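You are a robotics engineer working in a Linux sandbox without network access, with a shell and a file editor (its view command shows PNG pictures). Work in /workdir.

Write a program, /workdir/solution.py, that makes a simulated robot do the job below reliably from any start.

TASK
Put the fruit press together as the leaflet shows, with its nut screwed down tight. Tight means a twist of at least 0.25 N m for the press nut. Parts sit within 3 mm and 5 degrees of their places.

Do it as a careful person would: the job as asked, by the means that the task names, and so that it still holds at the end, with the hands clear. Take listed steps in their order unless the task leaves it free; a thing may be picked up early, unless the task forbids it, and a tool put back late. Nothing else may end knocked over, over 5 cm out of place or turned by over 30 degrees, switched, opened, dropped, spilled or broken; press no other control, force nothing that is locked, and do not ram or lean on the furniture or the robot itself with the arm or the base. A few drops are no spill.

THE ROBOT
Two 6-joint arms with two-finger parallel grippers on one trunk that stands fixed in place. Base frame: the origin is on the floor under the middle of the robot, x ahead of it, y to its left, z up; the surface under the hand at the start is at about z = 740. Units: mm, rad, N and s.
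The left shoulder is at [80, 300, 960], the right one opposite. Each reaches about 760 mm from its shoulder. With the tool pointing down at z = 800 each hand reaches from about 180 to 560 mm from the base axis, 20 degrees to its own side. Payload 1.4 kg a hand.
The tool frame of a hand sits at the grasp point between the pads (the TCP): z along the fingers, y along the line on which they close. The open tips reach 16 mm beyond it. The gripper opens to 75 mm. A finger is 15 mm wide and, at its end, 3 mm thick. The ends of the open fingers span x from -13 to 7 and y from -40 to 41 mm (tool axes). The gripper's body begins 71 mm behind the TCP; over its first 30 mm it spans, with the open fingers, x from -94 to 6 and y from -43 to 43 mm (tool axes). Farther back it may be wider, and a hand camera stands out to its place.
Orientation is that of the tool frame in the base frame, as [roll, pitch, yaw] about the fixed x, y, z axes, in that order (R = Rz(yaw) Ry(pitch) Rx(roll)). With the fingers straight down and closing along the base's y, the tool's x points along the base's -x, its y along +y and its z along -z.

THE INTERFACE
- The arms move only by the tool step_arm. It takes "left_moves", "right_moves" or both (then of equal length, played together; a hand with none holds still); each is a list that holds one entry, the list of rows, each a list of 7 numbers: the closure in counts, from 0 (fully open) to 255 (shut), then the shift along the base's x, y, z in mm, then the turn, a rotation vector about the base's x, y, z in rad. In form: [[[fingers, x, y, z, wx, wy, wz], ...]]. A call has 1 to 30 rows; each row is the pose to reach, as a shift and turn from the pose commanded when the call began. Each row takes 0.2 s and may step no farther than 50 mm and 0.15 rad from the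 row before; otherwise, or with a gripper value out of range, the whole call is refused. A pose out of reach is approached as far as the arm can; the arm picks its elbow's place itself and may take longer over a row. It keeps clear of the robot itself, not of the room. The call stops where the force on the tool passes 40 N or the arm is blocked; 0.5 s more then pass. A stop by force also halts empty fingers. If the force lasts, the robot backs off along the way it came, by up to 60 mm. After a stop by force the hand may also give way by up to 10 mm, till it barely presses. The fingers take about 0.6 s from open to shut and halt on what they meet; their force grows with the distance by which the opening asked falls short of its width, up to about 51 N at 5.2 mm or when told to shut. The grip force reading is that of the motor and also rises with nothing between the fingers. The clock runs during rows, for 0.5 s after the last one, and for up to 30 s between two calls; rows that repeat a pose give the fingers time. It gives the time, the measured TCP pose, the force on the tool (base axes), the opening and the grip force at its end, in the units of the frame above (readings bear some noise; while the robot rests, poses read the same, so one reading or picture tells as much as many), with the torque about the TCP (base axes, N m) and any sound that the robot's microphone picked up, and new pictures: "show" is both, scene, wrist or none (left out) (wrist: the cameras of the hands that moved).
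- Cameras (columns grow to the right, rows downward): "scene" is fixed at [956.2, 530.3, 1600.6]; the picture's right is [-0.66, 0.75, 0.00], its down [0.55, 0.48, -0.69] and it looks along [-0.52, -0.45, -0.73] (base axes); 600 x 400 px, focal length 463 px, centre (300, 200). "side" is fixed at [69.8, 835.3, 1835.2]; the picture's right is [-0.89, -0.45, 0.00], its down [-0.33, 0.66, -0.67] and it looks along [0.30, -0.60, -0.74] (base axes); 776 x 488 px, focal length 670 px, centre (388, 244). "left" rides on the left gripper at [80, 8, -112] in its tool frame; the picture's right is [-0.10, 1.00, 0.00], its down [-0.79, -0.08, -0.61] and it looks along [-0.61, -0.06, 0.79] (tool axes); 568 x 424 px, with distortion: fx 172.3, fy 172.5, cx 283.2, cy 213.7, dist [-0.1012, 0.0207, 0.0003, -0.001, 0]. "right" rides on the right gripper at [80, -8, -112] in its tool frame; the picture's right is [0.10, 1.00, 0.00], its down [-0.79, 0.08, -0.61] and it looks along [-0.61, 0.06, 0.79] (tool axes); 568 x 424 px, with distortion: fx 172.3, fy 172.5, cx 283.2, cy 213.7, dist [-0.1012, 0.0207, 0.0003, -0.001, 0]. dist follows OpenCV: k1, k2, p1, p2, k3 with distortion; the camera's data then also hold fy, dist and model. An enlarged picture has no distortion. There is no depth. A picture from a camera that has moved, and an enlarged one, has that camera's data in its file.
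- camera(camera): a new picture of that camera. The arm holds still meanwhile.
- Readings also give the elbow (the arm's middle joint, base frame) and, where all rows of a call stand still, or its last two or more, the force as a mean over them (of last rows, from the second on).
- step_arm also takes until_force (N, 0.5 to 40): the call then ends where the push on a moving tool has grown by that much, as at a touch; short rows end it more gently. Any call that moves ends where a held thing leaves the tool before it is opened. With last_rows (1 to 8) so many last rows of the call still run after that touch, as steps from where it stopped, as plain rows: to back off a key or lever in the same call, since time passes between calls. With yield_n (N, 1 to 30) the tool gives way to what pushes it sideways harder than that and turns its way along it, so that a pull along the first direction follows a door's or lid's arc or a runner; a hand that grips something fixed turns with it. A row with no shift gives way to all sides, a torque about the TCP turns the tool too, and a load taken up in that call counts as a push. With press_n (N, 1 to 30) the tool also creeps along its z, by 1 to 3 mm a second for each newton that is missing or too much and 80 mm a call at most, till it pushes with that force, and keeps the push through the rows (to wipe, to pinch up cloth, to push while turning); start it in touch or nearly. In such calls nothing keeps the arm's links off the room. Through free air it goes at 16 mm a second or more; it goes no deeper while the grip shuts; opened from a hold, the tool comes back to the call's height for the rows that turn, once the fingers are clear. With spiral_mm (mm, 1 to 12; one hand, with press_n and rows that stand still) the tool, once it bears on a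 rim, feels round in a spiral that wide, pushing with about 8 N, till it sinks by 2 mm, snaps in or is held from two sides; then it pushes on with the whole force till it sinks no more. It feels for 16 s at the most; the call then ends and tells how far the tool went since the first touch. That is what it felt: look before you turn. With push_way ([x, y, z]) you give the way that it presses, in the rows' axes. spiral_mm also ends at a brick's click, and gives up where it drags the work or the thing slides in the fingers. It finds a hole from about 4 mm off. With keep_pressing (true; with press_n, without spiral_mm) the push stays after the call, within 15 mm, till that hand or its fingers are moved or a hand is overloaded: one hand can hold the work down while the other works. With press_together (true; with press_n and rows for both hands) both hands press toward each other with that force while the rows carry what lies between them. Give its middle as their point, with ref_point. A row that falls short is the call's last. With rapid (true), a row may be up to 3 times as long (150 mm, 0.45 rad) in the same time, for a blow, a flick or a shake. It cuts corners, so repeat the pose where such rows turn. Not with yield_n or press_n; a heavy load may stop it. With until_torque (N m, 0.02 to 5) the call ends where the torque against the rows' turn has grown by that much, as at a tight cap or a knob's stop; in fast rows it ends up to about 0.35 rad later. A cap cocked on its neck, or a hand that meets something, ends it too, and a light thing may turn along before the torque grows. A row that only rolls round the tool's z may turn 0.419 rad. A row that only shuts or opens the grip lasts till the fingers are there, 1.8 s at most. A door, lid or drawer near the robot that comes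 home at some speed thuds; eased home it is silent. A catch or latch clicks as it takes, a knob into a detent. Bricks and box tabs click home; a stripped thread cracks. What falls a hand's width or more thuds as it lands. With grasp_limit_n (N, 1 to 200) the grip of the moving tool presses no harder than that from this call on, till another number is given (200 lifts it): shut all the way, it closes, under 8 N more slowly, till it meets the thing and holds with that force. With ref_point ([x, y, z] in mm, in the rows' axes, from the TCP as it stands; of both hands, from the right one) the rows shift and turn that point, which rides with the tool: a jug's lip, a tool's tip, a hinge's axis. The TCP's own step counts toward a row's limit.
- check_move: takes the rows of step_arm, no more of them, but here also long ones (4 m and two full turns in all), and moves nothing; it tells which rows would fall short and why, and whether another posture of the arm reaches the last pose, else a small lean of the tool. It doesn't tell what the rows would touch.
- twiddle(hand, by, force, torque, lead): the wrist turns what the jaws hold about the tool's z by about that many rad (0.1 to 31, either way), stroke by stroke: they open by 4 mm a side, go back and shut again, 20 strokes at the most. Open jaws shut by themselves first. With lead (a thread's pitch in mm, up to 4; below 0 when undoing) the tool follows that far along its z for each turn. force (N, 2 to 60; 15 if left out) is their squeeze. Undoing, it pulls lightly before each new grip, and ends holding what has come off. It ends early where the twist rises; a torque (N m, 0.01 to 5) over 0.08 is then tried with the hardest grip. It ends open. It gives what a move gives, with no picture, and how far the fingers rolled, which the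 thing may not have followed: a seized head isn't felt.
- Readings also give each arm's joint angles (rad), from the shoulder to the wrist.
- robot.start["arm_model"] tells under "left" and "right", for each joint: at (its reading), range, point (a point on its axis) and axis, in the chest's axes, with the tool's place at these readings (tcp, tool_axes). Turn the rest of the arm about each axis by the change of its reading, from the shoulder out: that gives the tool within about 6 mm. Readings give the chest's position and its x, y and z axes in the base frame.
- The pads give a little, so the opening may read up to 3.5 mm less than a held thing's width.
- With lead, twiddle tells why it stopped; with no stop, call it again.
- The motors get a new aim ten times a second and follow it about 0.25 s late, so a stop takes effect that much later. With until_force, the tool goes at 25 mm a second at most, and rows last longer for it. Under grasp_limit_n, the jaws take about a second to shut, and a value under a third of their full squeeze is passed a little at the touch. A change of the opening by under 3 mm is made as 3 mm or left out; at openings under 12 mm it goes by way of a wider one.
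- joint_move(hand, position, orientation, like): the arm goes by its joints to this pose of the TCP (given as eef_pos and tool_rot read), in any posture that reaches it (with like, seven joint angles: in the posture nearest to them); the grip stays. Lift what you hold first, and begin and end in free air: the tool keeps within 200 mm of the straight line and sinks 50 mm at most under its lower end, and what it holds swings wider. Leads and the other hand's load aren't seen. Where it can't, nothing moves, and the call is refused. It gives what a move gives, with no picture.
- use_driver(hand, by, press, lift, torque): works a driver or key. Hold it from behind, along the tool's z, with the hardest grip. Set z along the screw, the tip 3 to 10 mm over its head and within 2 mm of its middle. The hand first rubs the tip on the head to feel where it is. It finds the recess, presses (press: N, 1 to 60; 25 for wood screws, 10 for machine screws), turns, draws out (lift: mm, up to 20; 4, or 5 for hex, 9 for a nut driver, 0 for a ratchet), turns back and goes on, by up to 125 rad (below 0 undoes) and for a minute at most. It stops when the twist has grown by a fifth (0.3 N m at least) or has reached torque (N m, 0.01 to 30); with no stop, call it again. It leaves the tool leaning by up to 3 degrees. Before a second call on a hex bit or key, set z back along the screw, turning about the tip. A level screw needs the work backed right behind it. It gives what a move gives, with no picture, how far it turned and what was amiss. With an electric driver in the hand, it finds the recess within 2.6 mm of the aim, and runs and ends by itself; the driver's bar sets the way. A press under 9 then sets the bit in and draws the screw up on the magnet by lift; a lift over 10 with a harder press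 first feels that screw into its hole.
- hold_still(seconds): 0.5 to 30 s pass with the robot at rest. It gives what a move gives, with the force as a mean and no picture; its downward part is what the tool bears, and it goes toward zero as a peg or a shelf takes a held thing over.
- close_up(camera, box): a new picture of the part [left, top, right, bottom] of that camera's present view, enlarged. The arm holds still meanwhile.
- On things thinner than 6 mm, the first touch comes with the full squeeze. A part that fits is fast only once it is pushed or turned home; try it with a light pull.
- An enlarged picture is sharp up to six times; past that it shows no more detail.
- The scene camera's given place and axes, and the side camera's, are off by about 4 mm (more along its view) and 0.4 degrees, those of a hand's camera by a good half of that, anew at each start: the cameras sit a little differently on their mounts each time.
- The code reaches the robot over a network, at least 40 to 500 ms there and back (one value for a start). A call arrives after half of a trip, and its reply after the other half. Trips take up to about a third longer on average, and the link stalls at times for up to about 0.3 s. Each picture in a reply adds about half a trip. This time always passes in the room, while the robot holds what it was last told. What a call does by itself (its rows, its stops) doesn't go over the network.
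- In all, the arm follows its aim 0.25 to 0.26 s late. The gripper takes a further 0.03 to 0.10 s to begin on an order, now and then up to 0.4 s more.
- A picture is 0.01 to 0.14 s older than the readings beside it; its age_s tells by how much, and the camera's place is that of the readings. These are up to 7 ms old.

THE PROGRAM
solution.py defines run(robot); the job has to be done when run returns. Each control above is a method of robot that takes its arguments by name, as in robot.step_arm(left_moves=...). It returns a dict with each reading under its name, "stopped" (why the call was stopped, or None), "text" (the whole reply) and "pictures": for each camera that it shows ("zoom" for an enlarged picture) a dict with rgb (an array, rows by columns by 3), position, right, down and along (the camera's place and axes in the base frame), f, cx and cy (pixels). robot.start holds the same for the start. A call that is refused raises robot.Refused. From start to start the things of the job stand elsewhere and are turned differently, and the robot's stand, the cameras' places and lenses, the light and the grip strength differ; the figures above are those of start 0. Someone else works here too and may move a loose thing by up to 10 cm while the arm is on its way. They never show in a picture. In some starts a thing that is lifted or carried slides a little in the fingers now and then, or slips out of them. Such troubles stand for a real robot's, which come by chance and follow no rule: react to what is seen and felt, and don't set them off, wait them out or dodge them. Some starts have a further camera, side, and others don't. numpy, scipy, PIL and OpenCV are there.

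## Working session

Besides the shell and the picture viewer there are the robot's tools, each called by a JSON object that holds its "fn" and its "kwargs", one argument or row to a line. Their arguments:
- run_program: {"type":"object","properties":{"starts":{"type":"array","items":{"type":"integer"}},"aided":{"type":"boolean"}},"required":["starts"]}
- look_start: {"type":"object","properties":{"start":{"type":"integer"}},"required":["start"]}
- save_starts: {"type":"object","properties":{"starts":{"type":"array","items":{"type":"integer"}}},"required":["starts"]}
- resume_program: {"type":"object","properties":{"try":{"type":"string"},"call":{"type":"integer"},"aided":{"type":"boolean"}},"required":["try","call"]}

Start 0 reads:
clock: 0.0
left_eef_pos: [399.3, 303.2, 885.1]
left_tool_rot: [3.135, 0.009, -3.141]
left_ft_force: [0.9, -0.2, -0.5]
left_moment: [-0.03, -0.02, 0.0]
left_opening: 75.0
left_grasp_force: 0.0
left_joint angles: [-0.005, 0.466, 0.0, 1.625, 1.04, 1.578, -0.005]
left_elbow: [199.1, 301.1, 1195.9]
right_eef_pos: [398.1, -299.8, 884.4]
right_tool_rot: [-3.136, 0.003, -3.131]
right_ft_force: [0.7, 0.9, -0.3]
right_moment: [0.0, 0.01, -0.03]
right_opening: 75.0
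right_grasp_force: 0.1
right_joint angles: [0.003, 0.468, 0.0, 1.627, 1.042, 1.576, -0.005]
right_elbow: [198.9, -298.7, 1195.9]
chest position: [-0.2, -0.0, 960.0]
chest axes: [[1.0, 0.0, 0.0], [0.0, 1.0, 0.0], [0.0, 0.0, 1.0]]
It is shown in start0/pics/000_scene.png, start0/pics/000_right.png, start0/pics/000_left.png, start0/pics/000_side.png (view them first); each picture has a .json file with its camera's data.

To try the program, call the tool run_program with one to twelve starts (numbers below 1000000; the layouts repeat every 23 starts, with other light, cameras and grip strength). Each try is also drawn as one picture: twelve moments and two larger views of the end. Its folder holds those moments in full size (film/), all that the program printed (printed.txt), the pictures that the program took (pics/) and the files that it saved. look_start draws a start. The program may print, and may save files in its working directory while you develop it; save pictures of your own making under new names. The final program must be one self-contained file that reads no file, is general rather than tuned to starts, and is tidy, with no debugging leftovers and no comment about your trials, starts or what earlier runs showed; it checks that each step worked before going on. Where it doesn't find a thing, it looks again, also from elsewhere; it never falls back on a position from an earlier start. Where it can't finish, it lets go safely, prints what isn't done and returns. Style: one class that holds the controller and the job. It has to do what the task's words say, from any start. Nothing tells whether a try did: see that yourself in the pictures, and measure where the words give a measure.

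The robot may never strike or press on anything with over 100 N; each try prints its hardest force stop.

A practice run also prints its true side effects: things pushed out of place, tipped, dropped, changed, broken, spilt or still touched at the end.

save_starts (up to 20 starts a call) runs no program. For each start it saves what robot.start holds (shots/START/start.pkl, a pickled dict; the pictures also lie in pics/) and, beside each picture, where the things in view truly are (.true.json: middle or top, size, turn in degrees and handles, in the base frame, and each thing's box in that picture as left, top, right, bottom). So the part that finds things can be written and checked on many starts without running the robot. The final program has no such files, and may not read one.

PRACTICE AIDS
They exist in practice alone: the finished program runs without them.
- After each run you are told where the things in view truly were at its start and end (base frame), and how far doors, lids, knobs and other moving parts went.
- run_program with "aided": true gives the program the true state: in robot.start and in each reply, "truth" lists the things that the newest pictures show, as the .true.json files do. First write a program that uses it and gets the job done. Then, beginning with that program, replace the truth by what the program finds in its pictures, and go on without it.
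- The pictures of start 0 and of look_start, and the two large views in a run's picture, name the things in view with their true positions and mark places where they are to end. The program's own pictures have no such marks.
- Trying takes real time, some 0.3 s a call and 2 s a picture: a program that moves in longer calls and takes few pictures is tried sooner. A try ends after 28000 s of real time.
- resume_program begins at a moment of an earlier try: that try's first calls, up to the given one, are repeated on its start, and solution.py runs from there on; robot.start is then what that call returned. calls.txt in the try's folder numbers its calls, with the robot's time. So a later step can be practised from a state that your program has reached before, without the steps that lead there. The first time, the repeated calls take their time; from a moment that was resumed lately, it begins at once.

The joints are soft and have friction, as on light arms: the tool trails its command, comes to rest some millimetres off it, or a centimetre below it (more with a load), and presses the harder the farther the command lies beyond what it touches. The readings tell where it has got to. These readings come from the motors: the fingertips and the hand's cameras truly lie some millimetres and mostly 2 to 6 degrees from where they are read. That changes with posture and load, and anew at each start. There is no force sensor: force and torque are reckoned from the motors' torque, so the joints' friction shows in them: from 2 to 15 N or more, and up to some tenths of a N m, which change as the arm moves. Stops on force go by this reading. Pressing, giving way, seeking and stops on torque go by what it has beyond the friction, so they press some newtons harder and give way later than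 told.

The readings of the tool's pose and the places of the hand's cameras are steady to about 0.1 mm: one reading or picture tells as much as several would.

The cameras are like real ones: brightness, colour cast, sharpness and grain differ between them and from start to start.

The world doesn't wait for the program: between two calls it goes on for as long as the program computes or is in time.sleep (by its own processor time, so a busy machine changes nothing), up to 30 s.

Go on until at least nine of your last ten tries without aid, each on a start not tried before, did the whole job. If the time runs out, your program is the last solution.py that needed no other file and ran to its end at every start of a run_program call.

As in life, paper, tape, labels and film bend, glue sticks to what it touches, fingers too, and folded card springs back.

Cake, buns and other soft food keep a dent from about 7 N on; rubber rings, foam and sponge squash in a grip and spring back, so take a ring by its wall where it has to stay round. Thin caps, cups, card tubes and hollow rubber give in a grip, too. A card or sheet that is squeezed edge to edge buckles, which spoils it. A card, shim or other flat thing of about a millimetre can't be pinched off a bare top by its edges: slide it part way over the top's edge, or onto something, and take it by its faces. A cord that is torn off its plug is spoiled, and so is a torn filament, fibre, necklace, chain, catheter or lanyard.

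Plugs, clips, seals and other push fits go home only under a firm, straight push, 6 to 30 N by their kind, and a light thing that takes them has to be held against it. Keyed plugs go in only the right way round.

```bash
cd /workdir; ls -laR . | head -50; for f in start0/pics/*.json; do echo $f; cat $f; echo; done; nproc; free -g; python3 -c "import numpy, scipy, cv2, PIL; print(numpy.__version__, scipy.__version__, cv2.__version__, PIL.__version__)"; python3 --version
```

```text
.:
total 16
drwxr-xr-x  4 agent agent 4096 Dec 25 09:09 .
drwxr-xr-x 22 root  root  4096 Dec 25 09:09 ..
drwxr-xr-x  2 agent agent 4096 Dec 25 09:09 pics
drwxr-xr-x  3 agent agent 4096 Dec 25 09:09 start0

./pics:
total 8
drwxr-xr-x 2 agent agent 4096 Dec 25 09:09 .
drwxr-xr-x 4 agent agent 4096 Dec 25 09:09 ..

./start0:
total 12
drwxr-xr-x 3 agent agent 4096 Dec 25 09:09 .
drwxr-xr-x 4 agent agent 4096 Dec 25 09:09 ..
drwxr-xr-x 2 agent agent 4096 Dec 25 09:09 pics

./start0/pics:
total 1652
drwxr-xr-x 2 agent agent   4096 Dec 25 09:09 .
drwxr-xr-x 3 agent agent   4096 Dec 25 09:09 ..
-rw-r--r-- 1 agent agent    274 Jan  1  1970 000_left.json
-rw-r--r-- 1 agent agent 305714 Jan  1  1970 000_left.png
-rw-r--r-- 1 agent agent    275 Jan  1  1970 000_right.json
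-rw-r--r-- 1 agent agent 326892 Jan  1  1970 000_right.png
-rw-r--r-- 1 agent agent    195 Jan  1  1970 000_scene.json
-rw-r--r-- 1 agent agent 430838 Jan  1  1970 000_scene.png
-rw-r--r-- 1 agent agent    195 Jan  1  1970 000_side.json
-rw-r--r-- 1 agent agent 594411 Jan  1  1970 000_side.png
start0/pics/000_left.json
{"position": [318.6, 310.6, 997.3], "right": [0.0975, 0.9952, 0.0061], "down": [0.7815, -0.0803, 0.6188], "along": [0.6162, -0.0556, -0.7856], "f": 172.3, "cx": 283.2, "cy": 213.7, "fy": 172.5, "dist": [-0.1012, 0.0207, 0.0003, -0.001, 0], "model": "radial", "age_s": 0.024}
start0/pics/000_right.json
{"position": [318.6, -307.5, 996.0], "right": [-0.1067, 0.9943, -0.0068], "down": [0.7838, 0.0883, 0.6148], "along": [0.6118, 0.0604, -0.7887], "f": 172.3, "cx": 283.2, "cy": 213.7, "fy": 172.5, "dist": [-0.1012, 0.0207, 0.0003, -0.001, 0], "model": "radial", "age_s": 0.035}
start0/pics/000_scene.json
{"position": [956.2, 530.3, 1600.6], "right": [-0.6582, 0.7529, 0.0], "down": [0.5482, 0.4793, -0.6854], "along": [-0.516, -0.4511, -0.7282], "f": 462.7, "cx": 300.0, "cy": 200.0, "age_s": 0.021}
start0/pics/000_side.json
{"position": [69.8, 835.3, 1835.2], "right": [-0.8925, -0.451, 0.0], "down": [-0.3349, 0.6628, -0.6698], "along": [0.3021, -0.5978, -0.7426], "f": 670.4, "cx": 388.0, "cy": 244.0, "age_s": 0.019}
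2
               total        used        free      shared  buff/cache   available
Mem:               3           0           3           0           0           3
Swap:              0           0           0
2.3.5 1.16.1 4.12.0 12.3.0
Python 3.13.15
```

View /workdir/start0/pics/000_scene.png

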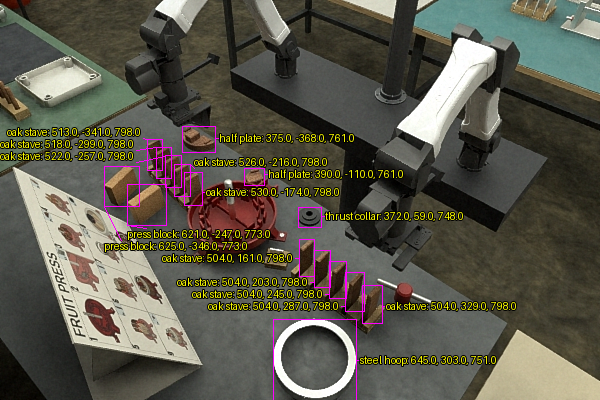

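View /workdir/start0/pics/000_side.png

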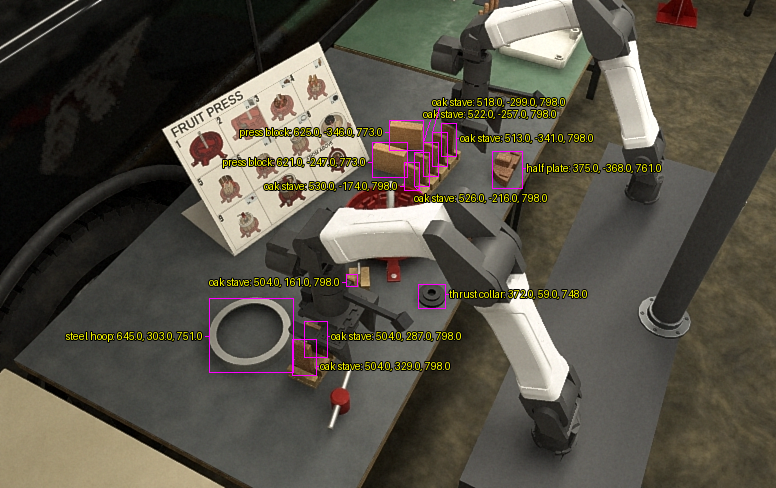

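View /workdir/start0/pics/000_left.png

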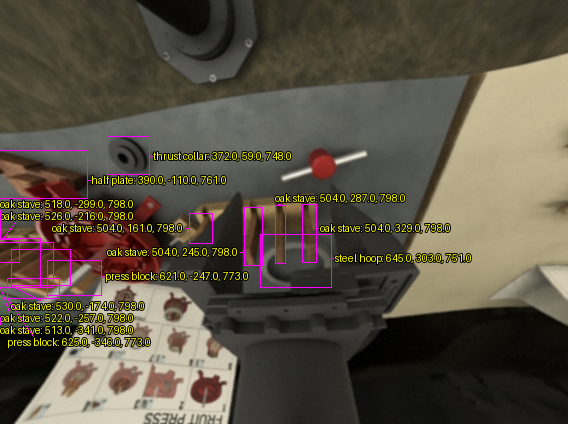

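View /workdir/start0/pics/000_right.png

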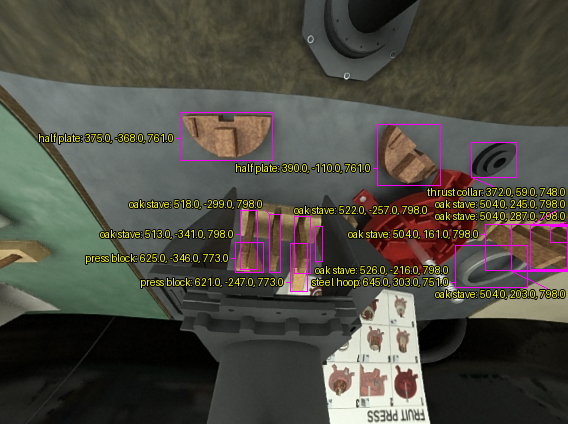

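{"fn": "save_starts", "kwargs": {
  "starts": [0,1,2,3,4,5,6,7,8,9,10,11,12,13,14,15,16,17,18,19]
}}

```text
shots/0: start.pkl, pics/000_scene.true.json, pics/000_right.true.json, pics/000_left.true.json, pics/000_side.true.json
shots/1: start.pkl, pics/000_scene.true.json, pics/000_right.true.json, pics/000_left.true.json, pics/000_side.true.json
shots/2: start.pkl, pics/000_scene.true.json, pics/000_right.true.json, pics/000_left.true.json, pics/000_side.true.json
shots/3: start.pkl, pics/000_scene.true.json, pics/000_right.true.json, pics/000_left.true.json, pics/000_side.true.json
shots/4: start.pkl, pics/000_scene.true.json, pics/000_right.true.json, pics/000_left.true.json, pics/000_side.true.json
shots/5: start.pkl, pics/000_scene.true.json, pics/000_right.true.json, pics/000_left.true.json, pics/000_side.true.json
shots/6: start.pkl, pics/000_scene.true.json, pics/000_right.true.json, pics/000_left.true.json, pics/000_side.true.json
shots/7: start.pkl, pics/000_scene.true.json, pics/000_right.true.json, pics/000_left.true.json, pics/000_side.true.json
shots/8: start.pkl, pics/000_scene.true.json, pics/000_right.true.json, pics/000_left.true.json, pics/000_side.true.json
shots/9: start.pkl, pics/000_scene.true.json, pics/000_right.true.json, pics/000_left.true.json, pics/000_side.true.json
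shots/10: start.pkl, pics/000_scene.true.json, pics/000_right.true.json, pics/000_left.true.json, pics/000_side.true.json
shots/11: start.pkl, pics/000_scene.true.json, pics/000_right.true.json, pics/000_left.true.json, pics/000_side.true.json
shots/12: start.pkl, pics/000_scene.true.json, pics/000_right.true.json, pics/000_left.true.json, pics/000_side.true.json
shots/13: start.pkl, pics/000_scene.true.json, pics/000_right.true.json, pics/000_left.true.json, pics/000_side.true.json
shots/14: start.pkl, pics/000_scene.true.json, pics/000_right.true.json, pics/000_left.true.json, pics/000_side.true.json
shots/15: start.pkl, pics/000_scene.true.json, pics/000_right.true.json, pics/000_left.true.json, pics/000_side.true.json
shots/16: start.pkl, pics/000_scene.true.json, pics/000_right.true.json, pics/000_left.true.json, pics/000_side.true.json
shots/17: start.pkl, pics/000_scene.true.json, pics/000_right.true.json, pics/000_left.true.json, pics/000_side.true.json
shots/18: start.pkl, pics/000_scene.true.json, pics/000_right.true.json, pics/000_left.true.json, pics/000_side.true.json
shots/19: start.pkl, pics/000_scene.true.json, pics/000_right.true.json, pics/000_left.true.json, pics/000_side.true.json
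```

```bash
cd /workdir; cat > solution.py <<'EOF'
import numpy as np, pickle
from PIL import Image
def run(robot):
    s = robot.start
    for k,v in s.items():
        if k not in ('pictures',):
            print(k, ':', v)
    print([x for x in dir(robot) if not x.startswith('_')])
    def cu(cam, box, name):
        r = robot.close_up(camera=cam, box=box)
        p = r['pictures']
        print(name, {k:{a:(b if a!='rgb' else b.shape) for a,b in v.items()} for k,v in p.items()}, r['text'])
        Image.fromarray(p['zoom']['rgb']).save(name+'.png')
    cu('side',[155,35,375,260],'leaf_side')
    cu('side',[165,95,275,205],'leaf_side1')
    cu('side',[250,40,360,150],'leaf_side2')
    cu('side',[190,150,300,260],'leaf_side3')
    cu('side',[260,105,370,215],'leaf_side4')
    cu('scene',[5,160,210,380],'leaf_scene')
    cu('scene',[180,165,300,265],'base_scene')
    cu('scene',[90,110,230,240],'parts_scene')
    cu('scene',[255,200,440,340],'rack_scene')
    cu('scene',[260,300,380,400],'hoop_scene')
EOF
```

```text
(no output)
```

{"fn": "run_program", "kwargs": {
  "starts": [0],
  "aided": true
}}

```text
start 0: the program ran to its end; ended at 8 s after 10 calls; force stops 0; side effects: none; picture: runs/002_start0/film.png
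truly, at the start (base frame, mm): oak stave middle [504.0, 329.0, 798.0], turned -90.0 degrees; oak stave middle [504.0, 287.0, 798.0], turned -90.0 degrees; oak stave middle [504.0, 245.0, 798.0], turned -90.0 degrees; oak stave middle [504.0, 203.0, 798.0], turned -90.0 degrees; oak stave middle [504.0, 161.0, 798.0], turned -90.0 degrees; oak stave middle [530.0, -174.0, 798.0], turned -96.0 degrees; oak stave middle [526.0, -216.0, 798.0], turned -96.0 degrees; oak stave middle [522.0, -257.0, 798.0], turned -96.0 degrees; oak stave middle [518.0, -299.0, 798.0], turned -96.0 degrees; oak stave middle [513.0, -341.0, 798.0], turned -96.0 degrees; steel hoop middle [645.0, 303.0, 751.0], turned -83.0 degrees; half plate middle [390.0, -110.0, 761.0], turned -117.0 degrees; press block middle [621.0, -247.0, 773.0], turned -86.0 degrees; half plate middle [375.0, -368.0, 761.0], turned -88.0 degrees; press block middle [625.0, -346.0, 773.0], turned -74.0 degrees; thrust collar middle [372.0, 59.0, 748.0], turned -102.0 degrees
truly, at the end (base frame, mm): oak stave middle [504.0, 329.0, 798.0], turned -90.0 degrees; oak stave middle [504.0, 287.0, 798.0], turned -90.0 degrees; oak stave middle [504.0, 245.0, 798.0], turned -90.0 degrees; oak stave middle [504.0, 203.0, 798.0], turned -90.0 degrees; oak stave middle [504.0, 161.0, 798.0], turned -90.0 degrees; oak stave middle [530.0, -174.0, 798.0], turned -96.0 degrees; oak stave middle [526.0, -216.0, 798.0], turned -96.0 degrees; oak stave middle [522.0, -257.0, 798.0], turned -96.0 degrees; oak stave middle [518.0, -299.0, 798.0], turned -96.0 degrees; oak stave middle [513.0, -341.0, 798.0], turned -96.0 degrees; steel hoop middle [645.0, 303.0, 751.0], turned -83.0 degrees; half plate middle [390.0, -110.0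, 761.0], turned -117.0 degrees; press block middle [621.0, -247.0, 773.0], turned -86.0 degrees; half plate middle [375.0, -368.0, 761.0], turned -88.0 degrees; press block middle [625.0, -346.0, 773.0], turned -74.0 degrees; thrust collar middle [372.0, 59.0, 748.0], turned -102.0 degrees
 -0.451 ,  0.    ]), 'down': array([-0.3349,  0.6628, -0.6698]), 'along': array([ 0.3021, -0.5978, -0.7426]), 'f': 2974.1, 'cx': 756.2, 'cy': 905.0, 'age_s': 0.018, 'rgb': (488, 776, 3)}} 4.44 times; it has an f, cx and cy of its own
leaf_side3 {'zoom': {'position': array([  69.8,  835.3, 1835.2]), 'right': array([-0.8925, -0.451 ,  0.    ]), 'down': array([-0.3349,  0.6628, -0.6698]), 'along': array([ 0.3021, -0.5978, -0.7426]), 'f': 2974.1, 'cx': 1022.4, 'cy': 417.0, 'age_s': 0.042, 'rgb': (488, 776, 3)}} 4.44 times; it has an f, cx and cy of its own
leaf_side4 {'zoom': {'position': array([  69.8,  835.3, 1835.2]), 'right': array([-0.8925, -0.451 ,  0.    ]), 'down': array([-0.3349,  0.6628, -0.6698]), 'along': array([ 0.3021, -0.5978, -0.7426]), 'f': 2974.1, 'cx': 711.9, 'cy': 616.7, 'age_s': 0.029, 'rgb': (488, 776, 3)}} 4.44 times; it has an f, cx and cy of its own
leaf_scene {'zoom': {'position': array([ 956.2,  530.3, 1600.6]), 'right': array([-0.6582,  0.7529,  0.    ]), 'down': array([ 0.5482,  0.4793, -0.6854]), 'along': array([-0.516 , -0.4511, -0.7282]), 'f': 841.3, 'cx': 545.5, 'cy': 72.7, 'age_s': 0.016, 'rgb': (400, 600, 3)}} 1.82 times; it has an f, cx and cy of its own
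base_scene {'zoom': {'position': array([ 956.2,  530.3, 1600.6]), 'right': array([-0.6582,  0.7529,  0.    ]), 'down': array([ 0.5482,  0.4793, -0.6854]), 'along': array([-0.516 , -0.4511, -0.7282]), 'f': 1850.9, 'cx': 540.0, 'cy': 140.0, 'age_s': 0.016, 'rgb': (400, 600, 3)}} 4.00 times; it has an f, cx and cy of its own
parts_scene {'zoom': {'position': array([ 956.2,  530.3, 1600.6]), 'right': array([-0.6582,  0.7529,  0.    ]), 'down': array([ 0.5482,  0.4793, -0.6854]), 'along': array([-0.516 , -0.4511, -0.7282]), 'f': 1423.8, 'cx': 730.8, 'cy': 276.9, 'age_s': 0.016, 'rgb': (400, 600, 3)}} 3.08 times; it has an f, cx and cy of its own
rack_scene {'zoom': {'position': array([ 956.2,  530.3, 1600.6]), 'right': array([-0.6582,  0.7529,  0.    ]), 'down': array([ 0.5482,  0.4793, -0.6854]), 'along': array([-0.516 , -0.4511, -0.7282]), 'f': 1322.1, 'cx': 164.3, 'cy': 0.0, 'age_s': 0.023, 'rgb': (400, 600, 3)}} 2.86 times; it has an f, cx and cy of its own
hoop_scene {'zoom': {'position': array([ 956.2,  530.3, 1600.6]), 'right': array([-0.6582,  0.7529,  0.    ]), 'down': array([ 0.5482,  0.4793, -0.6854]), 'along': array([-0.516 , -0.4511, -0.7282]), 'f': 1850.9, 'cx': 220.0, 'cy': -400.0, 'age_s': 0.03, 'rgb': (400, 600, 3)}} 4.00 times; it has an f, cx and cy of its own
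```

```bash
cd /workdir; ls -R runs/002_start0 | head -80; head -c 9000 runs/002_start0/printed.txt; cat runs/002_start0/calls.txt; cat shots/0/pics/000_scene.true.json
```

```text
runs/002_start0:
base_scene.png
calls.txt
film
film.png
hoop_scene.png
leaf_scene.png
leaf_side.png
leaf_side1.png
leaf_side2.png
leaf_side3.png
leaf_side4.png
parts_scene.png
pics
printed.txt
rack_scene.png
solution.py

runs/002_start0/film:
00_0s.png
01_0s.png
02_0s.png
03_5s.png
04_5s.png
05_5s.png
06_5s.png
07_5s.png
08_5s.png
09_8s.png
10_8s.png
11_8s.png

runs/002_start0/pics:
000_left.json
000_left.png
000_right.json
000_right.png
000_scene.json
000_scene.png
000_side.json
000_side.png
001_zoom.json
001_zoom.png
002_zoom.json
002_zoom.png
003_zoom.json
003_zoom.png
004_zoom.json
004_zoom.png
005_zoom.json
005_zoom.png
006_zoom.json
006_zoom.png
007_zoom.json
007_zoom.png
009_zoom.json
009_zoom.png
010_zoom.json
010_zoom.png
011_zoom.json
011_zoom.png
stopped : None
text : clock: 0.0
left_eef_pos: [399.3, 303.2, 885.1]
left_tool_rot: [3.135, 0.009, -3.141]
left_ft_force: [0.9, -0.2, -0.5]
left_moment: [-0.03, -0.02, 0.0]
left_opening: 75.0
left_grasp_force: 0.0
left_joint angles: [-0.005, 0.466, 0.0, 1.625, 1.04, 1.578, -0.005]
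left_elbow: [199.1, 301.1, 1195.9]
right_eef_pos: [398.1, -299.8, 884.4]
right_tool_rot: [-3.136, 0.003, -3.131]
right_ft_force: [0.7, 0.9, -0.3]
right_moment: [0.0, 0.01, -0.03]
right_opening: 75.0
right_grasp_force: 0.1
right_joint angles: [0.003, 0.468, 0.0, 1.627, 1.042, 1.576, -0.005]
right_elbow: [198.9, -298.7, 1195.9]
chest position: [-0.2, -0.0, 960.0]
chest axes: [[1.0, 0.0, 0.0], [0.0, 1.0, 0.0], [0.0, 0.0, 1.0]]
clock : 0.0
left_eef_pos : [399.3, 303.2, 885.1]
left_tool_rot : [3.135, 0.009, -3.141]
left_ft_force : [0.9, -0.2, -0.5]
left_moment : [-0.03, -0.02, 0.0]
left_opening : 75.0
left_grasp_force : 0.0
left_joint angles : [-0.005, 0.466, 0.0, 1.625, 1.04, 1.578, -0.005]
left_elbow : [199.1, 301.1, 1195.9]
right_eef_pos : [398.1, -299.8, 884.4]
right_tool_rot : [-3.136, 0.003, -3.131]
right_ft_force : [0.7, 0.9, -0.3]
right_moment : [0.0, 0.01, -0.03]
right_opening : 75.0
right_grasp_force : 0.1
right_joint angles : [0.003, 0.468, 0.0, 1.627, 1.042, 1.576, -0.005]
right_elbow : [198.9, -298.7, 1195.9]
chest position : [-0.2, -0.0, 960.0]
chest axes : [[1.0, 0.0, 0.0], [0.0, 1.0, 0.0], [0.0, 0.0, 1.0]]
truth : [{'name': 'oak stave', 'centre': [504.0, 329.0, 798.0], 'size': [10.0, 33.0, 100.0], 'yaw': -90.0, 'tilt': 0, 'foot_top_z': [748.0, 848.0]}, {'name': 'oak stave', 'centre': [504.0, 287.0, 798.0], 'size': [10.0, 33.0, 100.0], 'yaw': -90.0, 'tilt': 0, 'foot_top_z': [748.0, 848.0]}, {'name': 'oak stave', 'centre': [504.0, 245.0, 798.0], 'size': [10.0, 33.0, 100.0], 'yaw': -90.0, 'tilt': 0, 'foot_top_z': [748.0, 848.0]}, {'name': 'oak stave', 'centre': [504.0, 203.0, 798.0], 'size': [10.0, 33.0, 100.0], 'yaw': -90.0, 'tilt': 0, 'foot_top_z': [748.0, 848.0]}, {'name': 'oak stave', 'centre': [504.0, 161.0, 798.0], 'size': [10.0, 33.0, 100.0], 'yaw': -90.0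, 'tilt': 0, 'foot_top_z': [748.0, 848.0]}, {'name': 'oak stave', 'centre': [530.0, -174.0, 798.0], 'size': [10.0, 33.0, 100.0], 'yaw': -96.0, 'tilt': 0, 'foot_top_z': [748.0, 848.0]}, {'name': 'oak stave', 'centre': [526.0, -216.0, 798.0], 'size': [10.0, 33.0, 100.0], 'yaw': -96.0, 'tilt': 0, 'foot_top_z': [748.0, 848.0]}, {'name': 'oak stave', 'centre': [522.0, -257.0, 798.0], 'size': [10.0, 33.0, 100.0], 'yaw': -96.0, 'tilt': 0, 'foot_top_z': [748.0, 848.0]}, {'name': 'oak stave', 'centre': [518.0, -299.0, 798.0], 'size': [10.0, 33.0, 100.0], 'yaw': -96.0, 'tilt': 0, 'foot_top_z': [748.0, 848.0]}, {'name': 'oak stave', 'centre': [513.0, -341.0, 798.0], 'size': [10.0, 33.0, 100.0], 'yaw': -96.0, 'tilt': 0, 'foot_top_z': [748.0, 848.0]}, {'name': 'steel hoop', 'centre': [645.0, 303.0, 751.0], 'size': [159.0, 159.0, 23.0], 'yaw': -83.0, 'tilt': 0, 'foot_top_z': [740.0, 763.0]}, {'name': 'half plate', 'centre': [390.0, -110.0, 761.0], 'size': [112.0, 53.0, 42.0], 'yaw': -117.0, 'tilt': 0, 'foot_top_z': [740.0, 782.0]}, {'name': 'press block', 'centre': [621.0, -247.0, 773.0], 'size': [24.0, 80.0, 66.0], 'yaw': -86.0, 'tilt': 0, 'foot_top_z': [740.0, 806.0]}, {'name': 'half plate', 'centre': [375.0, -368.0, 761.0], 'size': [112.0, 53.0, 42.0], 'yaw': -88.0, 'tilt': 0, 'foot_top_z': [740.0, 782.0]}, {'name': 'press block', 'centre': [625.0, -346.0, 773.0], 'size': [24.0, 80.0, 66.0], 'yaw': -74.0, 'tilt': 0, 'foot_top_z': [740.0, 806.0]}, {'name': 'thrust collar', 'centre': [372.0, 59.0, 748.0], 'size': [56.0, 53.0, 16.0], 'yaw': -102.0, 'tilt': 0, 'foot_top_z': [740.0, 756.0]}]
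arm_model : {'left': {'at': [-0.00559, 0.4667, 0.0, 1.62508, 1.04091, 1.57725, -0.00506], 'range': [[-2.58309, 3.01942], [-1.53589, 2.05949], [0.0, 0.0], [0.03491, 3.05433], [-1.53589, 1.53589], [0.03491, 3.10669], [-2.05949, 2.05949]], 'point': [[60.0, 300.0, -40.9], [80.0, 300.1, 0.0], [80.0, 300.1, 0.0], [198.8, 300.7, 235.8], [441.1, 302.1, 165.9], [481.3, 302.3, 92.2], [442.1, 302.3, 56.6]], 'axis': [[0.0, 0.0, -1.0], [-0.0055, 1.0, 0.0], [0.0, 0.0, 0.0], [-0.0055, 1.0, 0.0], [-0.0055, 1.0, 0.0], [0.9999, 0.0055, 0.0089], [-0.0089, -0.0065, 0.9999]], 'slides': [False, False, False, False, False, False, False], 'tcp': [399.3, 303.2, -74.8], 'tool_axes': [[-1.0, -0.0006, -0.0089], [-0.0006, 1.0, 0.0065], [0.0089, 0.0065, -0.9999]]}, 'right': {'at': [0.00401, 0.46775, 0.0, 1.62734, 1.04249, 1.57621, -0.00593], 'range': [[-2.58309, 3.01942], [-1.53589, 2.05949], [0.0, 0.0], [0.03491, 3.05433], [-1.53589, 1.53589], [0.03491, 3.10669], [-2.05949, 2.05949]], 'point': [[60.0, -300.0, -40.9], [80.0, -299.9, 0.0], [80.0, -299.9, 0.0], [199.0, -299.4, 235.6], [441.2, -298.4, 164.9], [481.0, -298.3, 91.1], [441.6, -298.6, 55.6]], 'axis': [[0.0, 0.0, 1.0], [-0.004, 1.0, 0.0], [0.0, 0.0, 0.0], [-0.004, 1.0, 0.0], [-0.004, 1.0, 0.0], [-1.0, -0.004, -0.004], [0.004, -0.0054, -1.0]], 'slides': [False, False, False, False, False, False, False], 'tcp': [398.1, -299.8, -75.6], 'tool_axes': [[-0.9999, -0.0099, -0.0039], [-0.0099, 0.9999, -0.0054], [0.004, -0.0054, -1.0]]}}
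['Refused', 'start']
leaf_side {'zoom': {'position': array([  69.8,  835.3, 1835.2]), 'right': array([-0.8925, -0.451 ,  0.    ]), 'down': array([-0.3349,  0.6628, -0.6698]), 'along': array([ 0.3021, -0.5978, -0.7426]), 'f': 1454.0, 'cx': 654.8, 'cy': 453.3, 'age_s': 0.026, 'rgb': (488, 776, 3)}} 2.17 times; it has an f, cx and cy of its own
leaf_side1 {'zoom': {'position': array([  69.8,  835.3, 1835.2]), 'right': array([-0.8925, -0.451 ,  0.    ]), 'down': array([-0.3349,  0.6628, -0.6698]), 'along': array([ 0.3021, -0.5978, -0.7426]), 'f': 2974.1, 'cx': 1133.3, 'cy': 661.0, 'age_s': 0.037, 'rgb': (488, 776, 3)}} 4.44 times; it has an f, cx and cy of its own
leaf_side2 {'zoom': {'position': array([  69.8,  835.3, 1835.2]), 'right': array([-0.8925, -0.451 ,  0.    ]), 'down': array([-0.3349,  0.6628, -0.6698]), 'along': array([ 0.3021, -0.5978, -0.7426]), 'f': 2974.1, 'cx': 756.2, 'cy': 905.0, 'age_s': 0.018, 'rgb': (488, 776, 3)}} 4.44 times; it has an f, cx and cy of its own
leaf_side3 {'zoom': {'position': array([  69.8,  835.3, 1835.2]), 'right': array([-0.8925, -0.451 ,  0.    ]), 'down': array([-0.3349,  0.6628, -0.6698]), 'along': array([ 0.3021, -0.5978, -0.7426]), 'f': 2974.1, 'cx': 1022.4, 'cy': 417.0, 'age_s': 0.042, 'rgb': (488, 776, 3)}} 4.44 times; it has an f, cx and cy of its own
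leaf_side4 {'zoom': {'position': array([  69.8,  835.3, 1835.2]), 'right': array([-0.8925, -0.451 ,  0.    ]), 'down': array([-0.3349,  0.6628, -0.6698]), 'along': array([ 0.3021, -0.5978, -0.7426]), 'f': 2974.1, 'cx': 711.9, 'cy': 616.7, 'age_s': 0.029, 'rgb': (488, 776, 3)}} 4.44 times; it has an f, cx and cy of its own
leaf_scene {'zoom': {'position': array([ 956.2,  530.3, 1600.6]), 'right': array([-0.6582,  0.7529,  0.    ]), 'down': array([ 0.5482,  0.4793, -0.6854]), 'along': array([-0.516 , -0.4511, -0.7282]), 'f': 841.3, 'cx': 545.5, 'cy': 72.7, 'age_s': 0.016, 'rgb': (400, 600, 3)}} 1.82 times; it has an f, cx and cy of its own
base_scene {'zoom': {'position': array([ 956.2,  530.3, 1600.6]), 'right': array([-0.6582,  0.7529,  0.    ]), 'down': array([ 0.5482,  0.4793, -0.6854]), 'along': array([-0.516 , -0.4511, -0.7282]), 'f': 1850.9, 'cx': 540.0, 'cy': 140.0, 'age_s': 0.016, 'rgb': (400, 600, 3)}} 4.00 times; it has an f, cx and cy of its own
parts_scene {'zoom': {'position': array([ 956.2,  530.3, 1600.6]), 'right': array([-0.6582,  0.7529,  0.    ]), 'down': array([ 0.5482,  0.4793, -0.6854]), 'along': array([-0.516 , -0.4511, -0.7282]), 'f': 1423.8, 'cx': 730.8, 'cy': 276.9, 'age_s': 0.016, 'rgb': (400, 600, 3)}} 3.08 times; it has an f, cx and cy of its own
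rack_scene {'zoom': {'position': array([ 956.2,  530.3, 1600.6]), 'right': array([-0.6582,  0.7529,  0.    ]), 'down': array([ 0.5482,  0.4793, -0.6854]), 'along': array([-0.516 , -0.4511, -0.7282]), 'f': 1322.1, 'cx': 164.3, 'cy': 0.0, 'age_s': 0.023, 'rgb': (400, 600, 3)}} 2.86 times; it has an f, cx and cy of its own
hoop_scene {'zoom': {'position': array([ 956.2,  530.3, 1600.6]), 'right': array([-0.6582,  0.7529,  0.    ]), 'down': array([ 0.5482,  0.4793, -0.6854]), 'along': array([-0.516 , -0.4511, -0.7282]), 'f': 1850.9, 'cx': 220.0, 'cy': -400.0, 'age_s': 0.03, 'rgb': (400, 600, 3)}} 4.00 times; it has an f, cx and cy of its own
1 0.2 s close_up
2 1.1 s close_up
3 1.9 s close_up
4 2.7 s close_up
5 3.6 s close_up
6 4.4 s close_up
7 5.2 s close_up
8 5.9 s close_up
9 6.7 s close_up
10 7.4 s close_up
{"time_s": 0.0, "things": [{"name": "oak stave", "centre": [504.0, 329.0, 798.0], "size": [10.0, 33.0, 100.0], "yaw": -90.0, "tilt": 0, "foot_top_z": [748.0, 848.0], "box": [362, 285, 382, 323]}, {"name": "oak stave", "centre": [504.0, 287.0, 798.0], "size": [10.0, 33.0, 100.0], "yaw": -90.0, "tilt": 0, "foot_top_z": [748.0, 848.0], "box": [345, 272, 364, 311]}, {"name": "oak stave", "centre": [504.0, 245.0, 798.0], "size": [10.0, 33.0, 100.0], "yaw": -90.0, "tilt": 0, "foot_top_z": [748.0, 848.0], "box": [329, 261, 346, 298]}, {"name": "oak stave", "centre": [504.0, 203.0, 798.0], "size": [10.0, 33.0, 100.0], "yaw": -90.0, "tilt": 0, "foot_top_z": [748.0, 848.0], "box": [314, 250, 330, 287]}, {"name": "oak stave", "centre": [504.0, 161.0, 798.0], "size": [10.0, 33.0, 100.0], "yaw": -90.0, "tilt": 0, "foot_top_z": [748.0, 848.0], "box": [299, 239, 314, 276]}, {"name": "oak stave", "centre": [530.0, -174.0, 798.0], "size": [10.0, 33.0, 100.0], "yaw": -96.0, "tilt": 0, "foot_top_z":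 [748.0, 848.0], "box": [184, 172, 202, 205]}, {"name": "oak stave", "centre": [526.0, -216.0, 798.0], "size": [10.0, 33.0, 100.0], "yaw": -96.0, "tilt": 0, "foot_top_z": [748.0, 848.0], "box": [174, 164, 190, 196]}, {"name": "oak stave", "centre": [522.0, -257.0, 798.0], "size": [10.0, 33.0, 100.0], "yaw": -96.0, "tilt": 0, "foot_top_z": [748.0, 848.0], "box": [165, 155, 181, 187]}, {"name": "oak stave", "centre": [518.0, -299.0, 798.0], "size": [10.0, 33.0, 100.0], "yaw": -96.0, "tilt": 0, "foot_top_z": [748.0, 848.0], "box": [156, 147, 171, 178]}, {"name": "oak stave", "centre": [513.0, -341.0, 798.0], "size": [10.0, 33.0, 100.0], "yaw": -96.0, "tilt": 0, "foot_top_z": [748.0, 848.0], "box": [147, 139, 162, 170]}, {"name": "steel hoop", "centre": [645.0, 303.0, 751.0], "size": [159.0, 159.0, 23.0], "yaw": -83.0, "tilt": 0, "foot_top_z": [740.0, 763.0], "box": [273, 319, 356, 400]}, {"name": "half plate", "centre": [390.0, -110.0, 761.0], "size": [112.0, 53.0, 42.0], "yaw": -117.0, "tilt": 0, "foot_top_z": [740.0, 782.0], "box": [244, 168, 264, 185]}, {"name": "press block", "centre": [621.0, -247.0, 773.0], "size": [24.0, 80.0, 66.0], "yaw": -86.0, "tilt": 0, "foot_top_z": [740.0, 806.0], "box": [127, 184, 166, 225]}, {"name": "half plate", "centre": [375.0, -368.0, 761.0], "size": [112.0, 53.0, 42.0], "yaw": -88.0, "tilt": 0, "foot_top_z": [740.0, 782.0], "box": [182, 126, 215, 152]}, {"name": "press block", "centre": [625.0, -346.0, 773.0], "size": [24.0, 80.0, 66.0], "yaw": -74.0, "tilt": 0, "foot_top_z": [740.0, 806.0], "box": [104, 166, 139, 206]}, {"name": "thrust collar", "centre": [372.0, 59.0, 748.0], "size": [56.0, 53.0, 16.0], "yaw": -102.0, "tilt": 0, "foot_top_z": [740.0, 756.0], "box": [298, 207, 321, 227]}]}
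```

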